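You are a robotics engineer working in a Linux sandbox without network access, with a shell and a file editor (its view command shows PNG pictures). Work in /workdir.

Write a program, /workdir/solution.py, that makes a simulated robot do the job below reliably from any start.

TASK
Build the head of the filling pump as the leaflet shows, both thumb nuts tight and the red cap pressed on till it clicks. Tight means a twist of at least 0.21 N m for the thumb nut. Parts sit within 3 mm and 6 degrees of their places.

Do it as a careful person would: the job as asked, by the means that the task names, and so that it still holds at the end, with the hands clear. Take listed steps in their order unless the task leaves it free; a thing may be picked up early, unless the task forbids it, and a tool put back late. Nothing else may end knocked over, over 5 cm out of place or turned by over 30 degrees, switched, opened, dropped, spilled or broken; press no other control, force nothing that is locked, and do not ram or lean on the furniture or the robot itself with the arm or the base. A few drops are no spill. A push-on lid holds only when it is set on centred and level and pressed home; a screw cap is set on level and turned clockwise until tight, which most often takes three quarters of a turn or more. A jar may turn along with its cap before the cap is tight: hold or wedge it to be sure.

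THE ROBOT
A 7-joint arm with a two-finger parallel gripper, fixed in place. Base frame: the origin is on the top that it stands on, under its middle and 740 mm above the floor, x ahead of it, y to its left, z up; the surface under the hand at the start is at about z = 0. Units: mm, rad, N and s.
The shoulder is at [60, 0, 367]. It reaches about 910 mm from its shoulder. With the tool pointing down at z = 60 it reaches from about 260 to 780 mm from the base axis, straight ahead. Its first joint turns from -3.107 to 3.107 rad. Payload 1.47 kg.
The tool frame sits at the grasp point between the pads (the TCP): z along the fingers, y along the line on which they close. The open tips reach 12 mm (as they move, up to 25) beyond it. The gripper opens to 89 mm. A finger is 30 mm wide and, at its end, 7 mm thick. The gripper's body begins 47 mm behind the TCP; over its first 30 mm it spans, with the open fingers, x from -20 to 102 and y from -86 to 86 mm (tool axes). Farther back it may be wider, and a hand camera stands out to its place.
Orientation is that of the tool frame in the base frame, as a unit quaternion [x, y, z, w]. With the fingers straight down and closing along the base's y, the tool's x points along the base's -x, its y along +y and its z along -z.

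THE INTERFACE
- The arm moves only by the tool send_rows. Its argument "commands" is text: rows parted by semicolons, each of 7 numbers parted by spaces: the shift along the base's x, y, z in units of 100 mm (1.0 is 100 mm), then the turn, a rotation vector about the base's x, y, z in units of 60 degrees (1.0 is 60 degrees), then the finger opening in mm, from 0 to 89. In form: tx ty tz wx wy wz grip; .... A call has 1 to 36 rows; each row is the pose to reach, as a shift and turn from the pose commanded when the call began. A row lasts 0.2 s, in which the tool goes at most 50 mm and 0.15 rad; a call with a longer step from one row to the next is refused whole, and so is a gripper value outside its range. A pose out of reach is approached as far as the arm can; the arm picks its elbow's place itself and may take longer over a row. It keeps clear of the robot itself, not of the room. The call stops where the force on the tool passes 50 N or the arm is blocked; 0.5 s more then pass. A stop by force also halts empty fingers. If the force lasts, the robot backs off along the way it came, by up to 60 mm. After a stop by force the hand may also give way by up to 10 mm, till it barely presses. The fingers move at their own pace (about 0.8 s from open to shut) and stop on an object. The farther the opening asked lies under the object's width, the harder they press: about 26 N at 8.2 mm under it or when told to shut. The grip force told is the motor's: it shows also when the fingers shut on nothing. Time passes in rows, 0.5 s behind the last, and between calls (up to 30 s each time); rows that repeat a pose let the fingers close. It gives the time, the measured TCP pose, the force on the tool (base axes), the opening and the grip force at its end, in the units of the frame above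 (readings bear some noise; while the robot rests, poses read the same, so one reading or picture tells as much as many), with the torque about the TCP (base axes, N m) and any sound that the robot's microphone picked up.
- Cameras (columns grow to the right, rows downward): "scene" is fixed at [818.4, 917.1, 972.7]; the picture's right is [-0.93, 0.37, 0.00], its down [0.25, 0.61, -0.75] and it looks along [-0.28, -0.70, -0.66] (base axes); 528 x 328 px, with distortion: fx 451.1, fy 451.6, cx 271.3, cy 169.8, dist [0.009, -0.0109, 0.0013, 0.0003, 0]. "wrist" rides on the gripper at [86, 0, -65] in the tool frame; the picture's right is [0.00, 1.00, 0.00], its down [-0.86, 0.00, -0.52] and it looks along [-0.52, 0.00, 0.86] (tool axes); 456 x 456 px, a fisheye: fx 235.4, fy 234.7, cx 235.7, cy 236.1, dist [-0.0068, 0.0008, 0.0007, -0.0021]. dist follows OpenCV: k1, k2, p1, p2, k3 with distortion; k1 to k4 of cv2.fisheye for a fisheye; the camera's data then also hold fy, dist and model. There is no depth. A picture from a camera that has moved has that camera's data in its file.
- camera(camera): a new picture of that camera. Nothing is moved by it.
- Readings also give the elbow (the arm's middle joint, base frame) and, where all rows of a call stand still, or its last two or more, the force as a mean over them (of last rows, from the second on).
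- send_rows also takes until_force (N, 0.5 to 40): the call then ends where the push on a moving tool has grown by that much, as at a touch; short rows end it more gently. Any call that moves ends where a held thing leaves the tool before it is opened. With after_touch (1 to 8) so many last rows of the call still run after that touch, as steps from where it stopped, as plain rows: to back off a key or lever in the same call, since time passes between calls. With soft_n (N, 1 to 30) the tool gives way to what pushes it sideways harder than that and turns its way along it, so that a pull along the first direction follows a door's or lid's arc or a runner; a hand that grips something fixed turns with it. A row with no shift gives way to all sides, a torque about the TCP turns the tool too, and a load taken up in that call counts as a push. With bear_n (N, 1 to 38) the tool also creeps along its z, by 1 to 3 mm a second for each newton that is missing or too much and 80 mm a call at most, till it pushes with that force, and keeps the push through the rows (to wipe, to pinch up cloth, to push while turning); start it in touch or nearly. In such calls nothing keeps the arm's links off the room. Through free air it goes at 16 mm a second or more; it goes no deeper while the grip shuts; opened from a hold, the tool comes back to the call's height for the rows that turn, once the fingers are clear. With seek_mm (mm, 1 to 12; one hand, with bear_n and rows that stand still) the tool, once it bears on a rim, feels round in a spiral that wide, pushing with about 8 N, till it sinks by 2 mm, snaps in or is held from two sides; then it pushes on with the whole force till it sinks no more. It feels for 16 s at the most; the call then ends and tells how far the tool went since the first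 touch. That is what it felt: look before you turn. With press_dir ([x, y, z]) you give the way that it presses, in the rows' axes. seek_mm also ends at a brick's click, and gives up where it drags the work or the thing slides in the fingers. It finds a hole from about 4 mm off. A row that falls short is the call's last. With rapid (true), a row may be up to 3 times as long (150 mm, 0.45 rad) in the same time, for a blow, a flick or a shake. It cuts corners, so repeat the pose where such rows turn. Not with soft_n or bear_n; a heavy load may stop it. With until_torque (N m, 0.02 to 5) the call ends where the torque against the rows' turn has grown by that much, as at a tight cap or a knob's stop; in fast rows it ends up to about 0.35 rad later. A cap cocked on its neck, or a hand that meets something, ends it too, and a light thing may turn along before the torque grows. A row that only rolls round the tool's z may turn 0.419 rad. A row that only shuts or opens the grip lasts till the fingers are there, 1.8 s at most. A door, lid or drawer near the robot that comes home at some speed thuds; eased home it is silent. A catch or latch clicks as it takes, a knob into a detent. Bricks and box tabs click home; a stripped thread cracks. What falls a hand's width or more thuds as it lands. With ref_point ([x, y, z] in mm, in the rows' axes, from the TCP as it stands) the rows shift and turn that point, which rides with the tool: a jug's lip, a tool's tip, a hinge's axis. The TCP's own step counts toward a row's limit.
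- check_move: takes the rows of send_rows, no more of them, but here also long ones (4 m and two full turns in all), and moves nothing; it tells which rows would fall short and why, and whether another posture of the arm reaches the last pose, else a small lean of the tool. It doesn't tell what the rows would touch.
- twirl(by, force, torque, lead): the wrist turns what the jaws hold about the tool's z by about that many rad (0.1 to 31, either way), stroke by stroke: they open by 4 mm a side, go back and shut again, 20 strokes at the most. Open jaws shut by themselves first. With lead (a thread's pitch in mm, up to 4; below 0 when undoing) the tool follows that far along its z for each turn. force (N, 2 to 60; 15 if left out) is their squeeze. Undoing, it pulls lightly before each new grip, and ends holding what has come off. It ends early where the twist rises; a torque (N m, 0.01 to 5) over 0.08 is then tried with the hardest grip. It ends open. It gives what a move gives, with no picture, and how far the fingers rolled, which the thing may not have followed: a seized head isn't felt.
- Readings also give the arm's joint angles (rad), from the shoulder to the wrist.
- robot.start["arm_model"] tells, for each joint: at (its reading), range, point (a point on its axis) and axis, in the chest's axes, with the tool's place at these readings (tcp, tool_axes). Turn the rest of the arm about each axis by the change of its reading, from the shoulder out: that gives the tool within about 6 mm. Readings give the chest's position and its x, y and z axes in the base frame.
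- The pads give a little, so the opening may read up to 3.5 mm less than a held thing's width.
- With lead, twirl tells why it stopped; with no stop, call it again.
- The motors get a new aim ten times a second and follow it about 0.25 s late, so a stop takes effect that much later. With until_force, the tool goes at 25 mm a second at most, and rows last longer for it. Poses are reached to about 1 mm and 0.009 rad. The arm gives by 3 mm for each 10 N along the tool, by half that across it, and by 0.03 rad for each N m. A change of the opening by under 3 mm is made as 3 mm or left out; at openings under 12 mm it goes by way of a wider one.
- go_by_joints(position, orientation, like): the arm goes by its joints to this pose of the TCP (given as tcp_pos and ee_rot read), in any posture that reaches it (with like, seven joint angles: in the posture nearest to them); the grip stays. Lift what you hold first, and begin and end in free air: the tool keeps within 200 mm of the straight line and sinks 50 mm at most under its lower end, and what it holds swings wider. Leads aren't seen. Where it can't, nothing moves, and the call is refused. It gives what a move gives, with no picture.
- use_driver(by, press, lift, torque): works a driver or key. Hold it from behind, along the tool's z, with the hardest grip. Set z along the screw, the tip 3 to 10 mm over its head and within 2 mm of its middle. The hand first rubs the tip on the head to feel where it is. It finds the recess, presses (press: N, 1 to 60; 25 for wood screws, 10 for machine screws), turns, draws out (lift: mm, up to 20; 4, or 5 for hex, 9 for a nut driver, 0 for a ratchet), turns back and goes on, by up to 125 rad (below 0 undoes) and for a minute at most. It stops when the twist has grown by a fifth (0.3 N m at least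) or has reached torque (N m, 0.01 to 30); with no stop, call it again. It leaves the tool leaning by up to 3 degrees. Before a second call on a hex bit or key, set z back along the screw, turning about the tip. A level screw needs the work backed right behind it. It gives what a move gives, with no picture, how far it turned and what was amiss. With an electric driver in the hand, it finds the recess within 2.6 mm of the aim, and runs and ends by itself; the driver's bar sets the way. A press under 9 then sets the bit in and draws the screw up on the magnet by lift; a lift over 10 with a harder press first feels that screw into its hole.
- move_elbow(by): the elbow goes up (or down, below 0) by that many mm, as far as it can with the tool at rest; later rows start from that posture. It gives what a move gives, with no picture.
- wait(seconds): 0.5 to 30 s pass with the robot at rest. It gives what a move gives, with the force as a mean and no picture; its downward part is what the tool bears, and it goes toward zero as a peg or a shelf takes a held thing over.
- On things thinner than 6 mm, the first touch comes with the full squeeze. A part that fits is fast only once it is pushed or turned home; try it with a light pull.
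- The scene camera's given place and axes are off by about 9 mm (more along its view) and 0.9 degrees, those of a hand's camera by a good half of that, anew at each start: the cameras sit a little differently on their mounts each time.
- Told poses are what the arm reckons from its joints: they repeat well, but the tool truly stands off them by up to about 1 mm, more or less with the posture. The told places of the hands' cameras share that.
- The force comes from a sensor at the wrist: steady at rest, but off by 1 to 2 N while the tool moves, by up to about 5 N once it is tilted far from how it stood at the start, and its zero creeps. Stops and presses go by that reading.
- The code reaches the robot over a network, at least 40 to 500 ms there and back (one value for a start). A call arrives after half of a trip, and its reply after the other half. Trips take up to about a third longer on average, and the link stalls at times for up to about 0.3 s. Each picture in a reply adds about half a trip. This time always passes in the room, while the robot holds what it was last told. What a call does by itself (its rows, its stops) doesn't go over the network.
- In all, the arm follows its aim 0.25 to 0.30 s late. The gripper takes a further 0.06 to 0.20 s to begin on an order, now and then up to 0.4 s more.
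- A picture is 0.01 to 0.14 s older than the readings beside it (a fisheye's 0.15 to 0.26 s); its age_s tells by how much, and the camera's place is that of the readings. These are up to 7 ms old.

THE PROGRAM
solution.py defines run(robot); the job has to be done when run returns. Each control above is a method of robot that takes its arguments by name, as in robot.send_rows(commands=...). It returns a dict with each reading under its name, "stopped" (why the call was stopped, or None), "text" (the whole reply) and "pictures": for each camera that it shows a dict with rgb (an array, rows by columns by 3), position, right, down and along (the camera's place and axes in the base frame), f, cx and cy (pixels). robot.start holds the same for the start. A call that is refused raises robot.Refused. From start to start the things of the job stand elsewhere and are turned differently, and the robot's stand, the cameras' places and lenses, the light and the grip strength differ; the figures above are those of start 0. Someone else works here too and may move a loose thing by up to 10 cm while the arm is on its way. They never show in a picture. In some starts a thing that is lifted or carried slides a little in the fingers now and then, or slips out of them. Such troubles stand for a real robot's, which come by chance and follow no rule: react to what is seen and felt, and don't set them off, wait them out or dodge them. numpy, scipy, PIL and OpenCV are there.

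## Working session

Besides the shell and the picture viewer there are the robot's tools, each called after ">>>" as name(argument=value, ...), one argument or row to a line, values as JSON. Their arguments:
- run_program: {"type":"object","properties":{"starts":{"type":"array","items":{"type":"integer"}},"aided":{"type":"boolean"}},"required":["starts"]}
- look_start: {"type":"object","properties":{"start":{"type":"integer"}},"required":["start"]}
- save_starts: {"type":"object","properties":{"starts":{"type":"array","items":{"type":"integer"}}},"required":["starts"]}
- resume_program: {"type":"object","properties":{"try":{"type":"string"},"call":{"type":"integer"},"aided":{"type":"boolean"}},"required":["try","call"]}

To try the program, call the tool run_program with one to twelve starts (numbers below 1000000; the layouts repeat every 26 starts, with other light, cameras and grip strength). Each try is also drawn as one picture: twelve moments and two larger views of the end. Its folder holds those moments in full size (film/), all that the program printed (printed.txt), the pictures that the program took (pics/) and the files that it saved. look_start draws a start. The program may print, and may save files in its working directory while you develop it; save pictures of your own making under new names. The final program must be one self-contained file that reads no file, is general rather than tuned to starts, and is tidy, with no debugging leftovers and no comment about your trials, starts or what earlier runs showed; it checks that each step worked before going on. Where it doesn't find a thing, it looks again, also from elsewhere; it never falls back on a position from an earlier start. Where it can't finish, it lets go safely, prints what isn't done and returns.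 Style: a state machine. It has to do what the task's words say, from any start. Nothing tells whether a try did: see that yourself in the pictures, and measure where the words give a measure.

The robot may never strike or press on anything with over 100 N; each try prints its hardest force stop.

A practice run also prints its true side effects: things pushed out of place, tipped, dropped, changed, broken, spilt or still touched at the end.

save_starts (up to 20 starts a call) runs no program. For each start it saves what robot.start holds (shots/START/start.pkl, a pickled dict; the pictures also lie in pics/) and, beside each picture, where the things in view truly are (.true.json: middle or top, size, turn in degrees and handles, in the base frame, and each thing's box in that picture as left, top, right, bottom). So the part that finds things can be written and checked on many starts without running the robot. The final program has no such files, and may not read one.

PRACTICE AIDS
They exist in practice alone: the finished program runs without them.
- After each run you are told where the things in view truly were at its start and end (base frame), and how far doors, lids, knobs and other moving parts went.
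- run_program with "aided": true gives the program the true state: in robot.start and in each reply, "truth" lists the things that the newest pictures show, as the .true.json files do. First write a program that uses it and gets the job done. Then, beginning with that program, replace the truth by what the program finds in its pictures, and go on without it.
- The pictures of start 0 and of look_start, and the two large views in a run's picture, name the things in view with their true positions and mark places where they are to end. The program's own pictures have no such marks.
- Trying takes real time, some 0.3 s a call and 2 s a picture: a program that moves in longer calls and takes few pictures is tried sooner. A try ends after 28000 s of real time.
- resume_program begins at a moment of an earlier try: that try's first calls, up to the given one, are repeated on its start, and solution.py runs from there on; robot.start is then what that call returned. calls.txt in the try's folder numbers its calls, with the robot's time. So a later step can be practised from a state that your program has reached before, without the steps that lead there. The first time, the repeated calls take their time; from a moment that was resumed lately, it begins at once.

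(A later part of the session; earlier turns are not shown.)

```bash
cd /workdir; wc -l src/*.py dev/*.py; cat src/00_head.py src/10_geometry.py
```

```text
    7 src/00_head.py
  156 src/10_geometry.py
   58 src/20_view.py
   66 src/30_kinematics.py
   34 dev/base.py
   33 dev/cam.py
   51 dev/dims.py
   14 dev/e1.py
   25 dev/e2.py
   37 dev/e3.py
   27 dev/e4.py
   12 dev/e5.py
   25 dev/e5h.py
   26 dev/e6.py
   10 dev/e6h.py
   23 dev/e7.py
   17 dev/e8.py
   13 dev/ik.py
   17 dev/kin.py
   17 dev/mont.py
    6 dev/show.py
   17 dev/t1.py
    9 dev/t2.py
   23 dev/t3.py
   29 dev/t4.py
   26 dev/t5.py
   12 dev/t6.py
    7 dev/t7.py
   15 dev/tab.py
  812 total
import itertools

import cv2
import numpy as np
from scipy import ndimage
from scipy.spatial.transform import Rotation

# ---------------------------------------------------------------- geometry

UP = np.array([0.0, 0.0, 1.0])


def unit(v):
    v = np.asarray(v, float)
    return v / np.maximum(np.linalg.norm(v, axis=-1, keepdims=True), 1e-9)


def wrap(angle, period=2 * np.pi):
    return (angle + period / 2) % period - period / 2


def turn(vector):
    return Rotation.from_rotvec(vector).as_matrix()


def polar(radius, angle, z=0.0):
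    angle = np.asarray(angle, float)
    return np.stack([radius * np.cos(angle), radius * np.sin(angle), z + 0 * angle], -1)


class Pose:
    """A rigid frame: origin p and axes R (as columns)."""

    def __init__(self, p=(0, 0, 0), R=None):
        self.p = np.array(p, float)
        self.R = np.eye(3) if R is None else np.array(R, float)

    @staticmethod
    def flat(x, y, z=0.0, yaw=0.0):
        return Pose((x, y, z), turn(UP * yaw))

    def __matmul__(self, other):
        return Pose(self(other.p), self.R @ other.R)

    def __call__(self, points):
        return np.asarray(points, float) @ self.R.T + self.p

    def local(self, points):
        return (np.asarray(points, float) - self.p) @ self.R

    def inverse(self):
        return Pose(-self.p @ self.R, self.R.T)

    def shifted(self, by):
        return Pose(self.p + by, self.R)

    def nudged(self, step):
        """This frame shifted by step[:3] and turned by step[3:], both in its own axes."""
        return self @ Pose(step[:3], turn(step[3:]))

    def apart(self, other):
        """Distance and angle to another frame."""
        return np.linalg.norm(self.p - other.p), Rotation.from_matrix(self.R.T @ other.R).magnitude()

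    @property
    def yaw(self):
        return np.arctan2(self.R[1, 0], self.R[0, 0])

    @property
    def lean(self):
        return np.arccos(np.clip(self.R[2, 2], -1, 1))


class Block:
    """An upright box. Edges are rows of point, tangent and outward direction."""

    def __init__(self, x, y, length, width, z0, z1, yaw=0.0, edges="top side foot"):
        self.frame = Pose.flat(x, y, (z0 + z1) / 2, yaw)
        self.half = np.array([length, width, z1 - z0]) / 2
        self.kinds = edges.split()

    def distance(self, points):
        q = np.abs(self.frame.local(points)) - self.half
        return np.linalg.norm(np.maximum(q, 0), axis=-1) + np.minimum(q.max(-1), 0)

    def edges(self, eye, spacing):
        rows = []
        for axis in range(3):
            steps = spread(-1, 1, 2 * self.half[axis] / spacing)
            for signs in itertools.product((-1, 1), repeat=2):
                corner = np.insert(np.array(signs, float), axis, 0)
                if ("foot", "side", "top")[int(corner[2]) + 1] in self.kinds:
                    along = np.eye(3)[axis]
                    points = self.frame((corner + steps[:, None] * along) * self.half)
                    rows.append(edge_rows(points, self.frame.R @ along, self.frame.R @ (corner * [1, 1, 0])))
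        return rows


class Round:
    """An upright cylinder, with a bore if given, or a sector of one around the +y direction."""

    def __init__(self, x, y, radius, z0, z1, bore=0.0, span=np.pi, edges="top side bore"):
        self.centre = np.array([x, y, 0.0])
        self.radius, self.bore, self.span, self.z0, self.z1 = radius, bore, span, z0, z1
        self.kinds = edges.split()

    def distance(self, points):
        q = points - self.centre
        r = np.hypot(q[..., 0], q[..., 1])
        across = np.maximum(r - self.radius, self.bore - r) if self.bore else r - self.radius
        if self.span < np.pi:
            across = np.maximum(across, (np.abs(np.arctan2(q[..., 0], q[..., 1])) - self.span) * r)
        along = np.maximum(q[..., 2] - self.z1, self.z0 - q[..., 2])
        return np.hypot(np.maximum(across, 0), np.maximum(along, 0)) + np.minimum(np.maximum(across, along), 0)

    def edges(self, eye, spacing):
        rows = []
        rims = {"top": (self.radius, self.z1, 1), "foot": (self.radius, self.z0, 1),
                "bore": (self.bore, self.z1, -1), "mouth": (self.bore, self.z0, -1)}
        for kind, (radius, z, sign) in rims.items():
            if kind in self.kinds and radius:
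                a = np.pi / 2 + spread(-self.span, self.span, max(12, 2 * self.span * radius / spacing))
                rows.append(edge_rows(self.centre + polar(radius, a, z), polar(1, a + np.pi / 2), polar(sign, a)))
        if "side" in self.kinds and eye is not None:
            dx, dy, _ = eye - self.centre
            half = np.arccos(min(1, self.radius / max(np.hypot(dx, dy), 1e-6)))
            heights = spread(self.z0, self.z1, (self.z1 - self.z0) / spacing)[:, None] * UP
            for a in np.arctan2(dy, dx) + np.array([-half, half]):
                if half > 0.5 and abs(wrap(a - np.pi / 2)) <= self.span:
                    rows.append(edge_rows(self.centre + polar(self.radius, a) + heights, UP, polar(1, a)))
        return rows


def spread(low, high, count):
    count = max(1, int(count))
    return low + (high - low) * (np.arange(count) + 0.5) / count


def edge_rows(points, tangents, outward):
    return np.stack(np.broadcast_arrays(points, tangents, unit(outward)), 1)


class Shape:
    """A thing as a union of solids, in its own frame."""

    def __init__(self, *solids, spacing=2.5):
        self.solids, self.spacing = solids, spacing

    def distance(self, points):
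        return np.min([s.distance(points) for s in self.solids], axis=0)

    def edges(self, eye=None):
        return np.concatenate([rows for s in self.solids for rows in s.edges(eye, self.spacing)])

    def outer(self, edges):
        """Which edge points are real: not buried where two solids join."""
        return self.distance(edges[:, 0] + 0.8 * edges[:, 2] - 0.3 * UP) > -0.1

    def hides(self, points, eye, margin=-0.15):
        """Which points this shape hides from the eye."""
        steps = np.concatenate([[0.7, 1.5, 2.5], np.arange(4, 40, 2.5), np.arange(40, 130, 4)])
        rays = points[:, None] + unit(eye - points)[:, None] * steps[:, None]
        return self.distance(rays).min(1) < margin
```

```bash
cd /workdir; cat src/20_view.py src/30_kinematics.py dev/e8.py; tail -30 solution.py
```

```text
# ---------------------------------------------------------------- pictures

class View:
    """One picture with its lens and the camera's frame as the robot told it."""

    def __init__(self, picture, tool=None, gap=None):
        self.rgb = picture["rgb"].astype(np.float32)
        self.focal = np.array([picture["f"], picture.get("fy", picture["f"])])
        self.middle = np.array([picture["cx"], picture["cy"]])
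        self.dist = np.pad(np.array(picture.get("dist", []), float), (0, 5))
        self.fisheye = picture.get("model") == "fisheye"
        axes = np.stack([picture["right"], picture["down"], picture["along"]], 1)
        self.told = Pose(picture["position"], Rotation.from_matrix(axes).as_matrix())
        self.pose, self.tool, self.gap = self.told, tool, gap
        self.smooth = cv2.GaussianBlur(np.sqrt(self.rgb + 4) * 22, (0, 0), 0.6)

    def correct(self, mount):
        self.pose = self.told.nudged(mount)
        return self

    def pixels(self, points, pose=None):
        x, y, z = np.moveaxis((pose or self.pose).local(points), -1, 0)
        k = self.dist
        if self.fisheye:
            r = np.maximum(np.hypot(x, y), 1e-9)
            angle = np.arctan2(r, z)
            a2 = angle * angle
            scale = angle * (1 + a2 * (k[0] + a2 * (k[1] + a2 * (k[2] + a2 * k[3])))) / r
            u, v = x * scale, y * scale
        else:
            z = np.maximum(z, 0.5 * np.hypot(x, y) + 1e-6)
            x, y = x / z, y / z
            r2 = x * x + y * y
            scale = 1 + r2 * (k[0] + r2 * (k[1] + r2 * k[4]))
            u = x * scale + 2 * k[2] * x * y + k[3] * (r2 + 2 * x * x)
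            v = y * scale + 2 * k[3] * x * y + k[2] * (r2 + 2 * y * y)
        return np.stack([u, v], -1) * self.focal + self.middle

    def sample(self, image, pixels):
        at = pixels.astype(np.float32)
        flat = at.reshape(-1, 2)
        padded = np.pad(flat, ((0, -len(flat) % 512), (0, 0))).reshape(-1, 512, 2)
        values = cv2.remap(image, padded, None, cv2.INTER_LINEAR)
        return values.reshape(-1, *image.shape[2:])[:len(flat)].reshape(at.shape[:-1] + image.shape[2:])

    def find_edges(self, pixels, normals, reach):
        """Along each normal: the offset of the likeliest edge, and its strength."""
        offsets = np.arange(-reach - 1, reach + 1.01, 0.5)
        profile = self.sample(self.smooth, pixels[:, None] + normals[:, None] * offsets[:, None])
        slope = np.sqrt(((profile[:, 2:] - profile[:, :-2]) ** 2).mean(-1))
        inner = slope[:, 1:-1]
        peak = (inner >= slope[:, :-2]) & (inner > slope[:, 2:])
        weight = np.exp(-0.5 * (offsets[2:-2] / (0.6 * reach)) ** 2)
        best = np.argmax(peak * np.sqrt(inner) * weight, 1)
        rows = np.arange(len(best))
        a, b, c = (slope[rows, best + i] for i in range(3))
        shift = 0.25 * (a - c) / np.minimum(a - 2 * b + c, -1e-6)
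        return offsets[best + 2] + np.clip(shift, -0.25, 0.25), b * peak[rows, best]
# ---------------------------------------------------------------- the arm's chain

SHOULDER = np.array([60.0, 0.0, 367.0])
UPPER_ARM = np.array([52.5, 0.0, 293.0])
FOREARM = np.array([-77.5, 0.0, 342.5])
WRIST = np.array([-76.0, 0.0, 247.0])


def about(axis, angles):
    return turn(np.multiply.outer(angles, np.eye(3)[axis]))


def chain(q):
    """Elbow, wrist and tool frame at these joint angles."""
    upper = about(2, q[0]) @ about(1, q[1]) @ about(2, q[2])
    fore = upper @ about(1, q[3])
    hand = fore @ about(2, q[4]) @ about(1, q[5])
    elbow = SHOULDER + upper @ UPPER_ARM
    wrist = elbow + fore @ FOREARM
    return elbow, wrist, Pose(wrist + hand @ WRIST, hand @ about(2, q[6] + np.pi))


def postures(tool, limits, count=360):
    """Sets of joint angles that give this tool frame, sampled along the last joint."""
    q7 = np.tile(np.linspace(*limits[6], count), 2)
    hand = tool.R @ about(2, -q7 - np.pi)
    reach = tool.p - hand @ WRIST - SHOULDER
    a, b = np.linalg.norm(UPPER_ARM), np.linalg.norm(FOREARM)
    bend = ((reach ** 2).sum(1) - a * a - b * b) / (2 * a * b)
    q4 = np.arccos(np.clip(bend, -1, 1)) + np.arctan2(*UPPER_ARM[::2]) - np.arctan2(*FOREARM[::2])
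    in_fore = about(1, -q4) @ UPPER_ARM + FOREARM
    in_hand = np.einsum("nij,ni->nj", hand, reach)
    sine = -in_hand[:, 1] / np.minimum(in_fore[:, 0], -1e-6)
    q5 = np.arcsin(np.clip(sine, -1, 1))
    q5[count:] = wrap(np.pi - q5[count:])
    q6 = wrap(np.arctan2(in_fore[:, 0] * np.cos(q5), in_fore[:, 2]) - np.arctan2(in_hand[:, 0], in_hand[:, 2]))
    upper = hand @ about(1, -q6) @ about(2, -q5) @ about(1, -q4)
    q1, q3 = np.arctan2(upper[:, 1, 2], upper[:, 0, 2]), np.arctan2(upper[:, 2, 1], -upper[:, 2, 0])
    q2 = np.arccos(np.clip(upper[:, 2, 2], -1, 1))
    real = (np.abs(bend) < 1) & (np.abs(sine) < 1)
    q = np.concatenate([np.stack([q1, q2, q3, q4, q5, q6, q7], 1)[real],
                        np.stack([wrap(q1 + np.pi), -q2, wrap(q3 + np.pi), q4, q5, q6, q7], 1)[real]])
    return q[((q >= limits[:, 0]) & (q <= limits[:, 1])).all(1)]


def strain(q, limits):
    """How awkward postures are: elbow swung out, wrist rolled over, joints near their ends."""
    room = np.minimum(q - limits[:, 0], limits[:, 1] - q)
    swing = np.abs(np.sin(q[:, 2]) * np.sin(q[:, 1]))
    return (0.25 * q[:, 2] ** 2 + 1.5 * swing ** 2 + 0.1 * q[:, 4] ** 2 + 0.02 * q[:, 6] ** 2
            + 25 * (np.maximum(0.3 - room, 0) ** 2).sum(1))


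def best_posture(tool, limits, like=None):
    """The easiest joint angles for a tool frame (kept near `like`) and their strain; None if out of reach."""
    q = postures(tool, limits)
    if not len(q):
        return None, np.inf
    effort = strain(q, limits)
    best = np.argmin(effort if like is None else 0.3 * effort + ((q - like) ** 2).sum(1))
    return q[best], effort[best]


def hand_frame(position, heading, tilt=0.0):
    """Fingers down, the camera looking along `heading`; tilt leans the fingers that way too."""
    return Pose(position, about(2, heading) @ about(1, np.pi - tilt))
import pickle
def run(robot):
    lim=np.array(robot.start['arm_model']['range']); log=[]
    def keep(r,cam='wrist',base=None):
        b=base or r
        p=dict(r['pictures'][cam]); p['tcp']=b['tcp_pos']; p['quat']=b['ee_rot']; p['gap']=b['finger_gap']; p['truth']=r.get('truth'); log.append(p)
    keep(robot.start); keep(robot.start,'scene')
    bs=[-80,-40,0,40,80]
    if robot.start['tcp_pos'][1]>0: bs=bs[::-1]
    p=np.array(robot.start['tcp_pos']); b0=np.arctan2(p[1],p[0]-60)
    for b in [None]+bs:
        a=b0 if b is None else np.radians(b)
        T=hand_frame(polar(390,a,345)+[60,0,0],a+np.pi,-0.3); q,_=best_posture(T,lim)
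        r=robot.go_by_joints(position=T.p.tolist(),orientation=Rotation.from_matrix(T.R).as_quat().tolist(),like=q.tolist())
        print(r['time_s'],r['stopped'],np.round(q-r['joint angles'],2))
        if b is not None: keep(robot.camera(camera='wrist'),base=r)
    pickle.dump(log,open('log.pkl','wb'))
def best_posture(tool, limits, like=None):
    """The easiest joint angles for a tool frame (kept near `like`) and their strain; None if out of reach."""
    q = postures(tool, limits)
    if not len(q):
        return None, np.inf
    effort = strain(q, limits)
    best = np.argmin(effort if like is None else 0.3 * effort + ((q - like) ** 2).sum(1))
    return q[best], effort[best]


def hand_frame(position, heading, tilt=0.0):
    """Fingers down, the camera looking along `heading`; tilt leans the fingers that way too."""
    return Pose(position, about(2, heading) @ about(1, np.pi - tilt))
import pickle
def run(robot):
    lim=np.array(robot.start['arm_model']['range']); log=[]
    def keep(r,cam='wrist',base=None):
        b=base or r
        p=dict(r['pictures'][cam]); p['tcp']=b['tcp_pos']; p['quat']=b['ee_rot']; p['gap']=b['finger_gap']; p['truth']=r.get('truth'); log.append(p)
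    keep(robot.start); keep(robot.start,'scene')
    bs=[-80,-40,0,40,80]
    if robot.start['tcp_pos'][1]>0: bs=bs[::-1]
    p=np.array(robot.start['tcp_pos']); b0=np.arctan2(p[1],p[0]-60)
    for b in [None]+bs:
        a=b0 if b is None else np.radians(b)
        T=hand_frame(polar(390,a,345)+[60,0,0],a+np.pi,-0.3); q,_=best_posture(T,lim)
        r=robot.go_by_joints(position=T.p.tolist(),orientation=Rotation.from_matrix(T.R).as_quat().tolist(),like=q.tolist())
        print(r['time_s'],r['stopped'],np.round(q-r['joint angles'],2))
        if b is not None: keep(robot.camera(camera='wrist'),base=r)
    pickle.dump(log,open('log.pkl','wb'))
```

```bash
cd /workdir; cat dev/mont.py dev/show.py dev/tab.py; ls shots/0 shots/0/pics; ls runs
```

```text
import sys, cv2, numpy as np
def mont(files, out, cols=3, scale=1.0, crop=None):
    ims=[]
    for f in files:
        im=cv2.imread(f) if isinstance(f,str) else f
        if crop: im=im[crop[1]:crop[3],crop[0]:crop[2]]
        im=cv2.resize(im,None,fx=scale,fy=scale,interpolation=cv2.INTER_CUBIC)
        ims.append(im)
    h=max(i.shape[0] for i in ims); w=max(i.shape[1] for i in ims)
    rows=(len(ims)+cols-1)//cols
    M=np.zeros((rows*h,cols*w,3),np.uint8)
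    for k,i in enumerate(ims):
        M[k//cols*h:k//cols*h+i.shape[0],k%cols*w:k%cols*w+i.shape[1]]=i
        cv2.putText(M,str(k),(k%cols*w+4,k//cols*h+16),cv2.FONT_HERSHEY_SIMPLEX,0.5,(0,255,255),1)
    cv2.imwrite(out,M)
if __name__=='__main__':
    mont(sys.argv[4:],sys.argv[1],int(sys.argv[2]),float(sys.argv[3]))
import sys; sys.path.insert(0,'dev')
import pickle; from mont import mont
L=pickle.load(open(sys.argv[1]+'/log.pkl','rb'))
idx=eval(sys.argv[2])
mont([L[i]['rgb'][...,::-1].copy() for i in idx],'v/a.png',int(sys.argv[3]),float(sys.argv[4]),eval(sys.argv[5]) if len(sys.argv)>5 else None)
print(len(L))
import json,pickle,numpy as np
for s in range(26):
    th={}
    for c in ('scene','wrist'):
        for t in json.load(open(f'shots/{s}/pics/000_{c}.true.json'))['things']:
            th[(t['name'],tuple(t['centre']))]=t
    d=pickle.load(open(f'shots/{s}/start.pkl','rb'))
    print('==',s,d['tcp_pos'],d['ee_rot'],d['pictures']['scene']['position'],d['pictures']['scene']['rgb'].shape,d['pictures']['wrist']['rgb'].shape,d['pictures']['wrist']['f'],d['pictures']['wrist']['model'])
    print('  ','; '.join(f"{k[0]} {int(k[1][0])},{int(k[1][1])} r{int(np.hypot(*k[1][:2]))} y{int(t['yaw'])}" for k,t in sorted(th.items())))
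sz=set()
for s in range(26):
    for c in ('scene','wrist'):
        for t in json.load(open(f'shots/{s}/pics/000_{c}.true.json'))['things']:
            sz.add((t['name'],tuple(t['size']),tuple(t['foot_top_z']),t['tilt'],tuple(sorted(t.keys()))))
for x in sorted(sz): print(x)
shots/0:
pics
start.pkl

shots/0/pics:
000_scene.json
000_scene.png
000_scene.true.json
000_wrist.json
000_wrist.png
000_wrist.true.json
002_start1
004_start20
005_start20
006_start24
007_start24
008_start20
009_start20
010_start20
```

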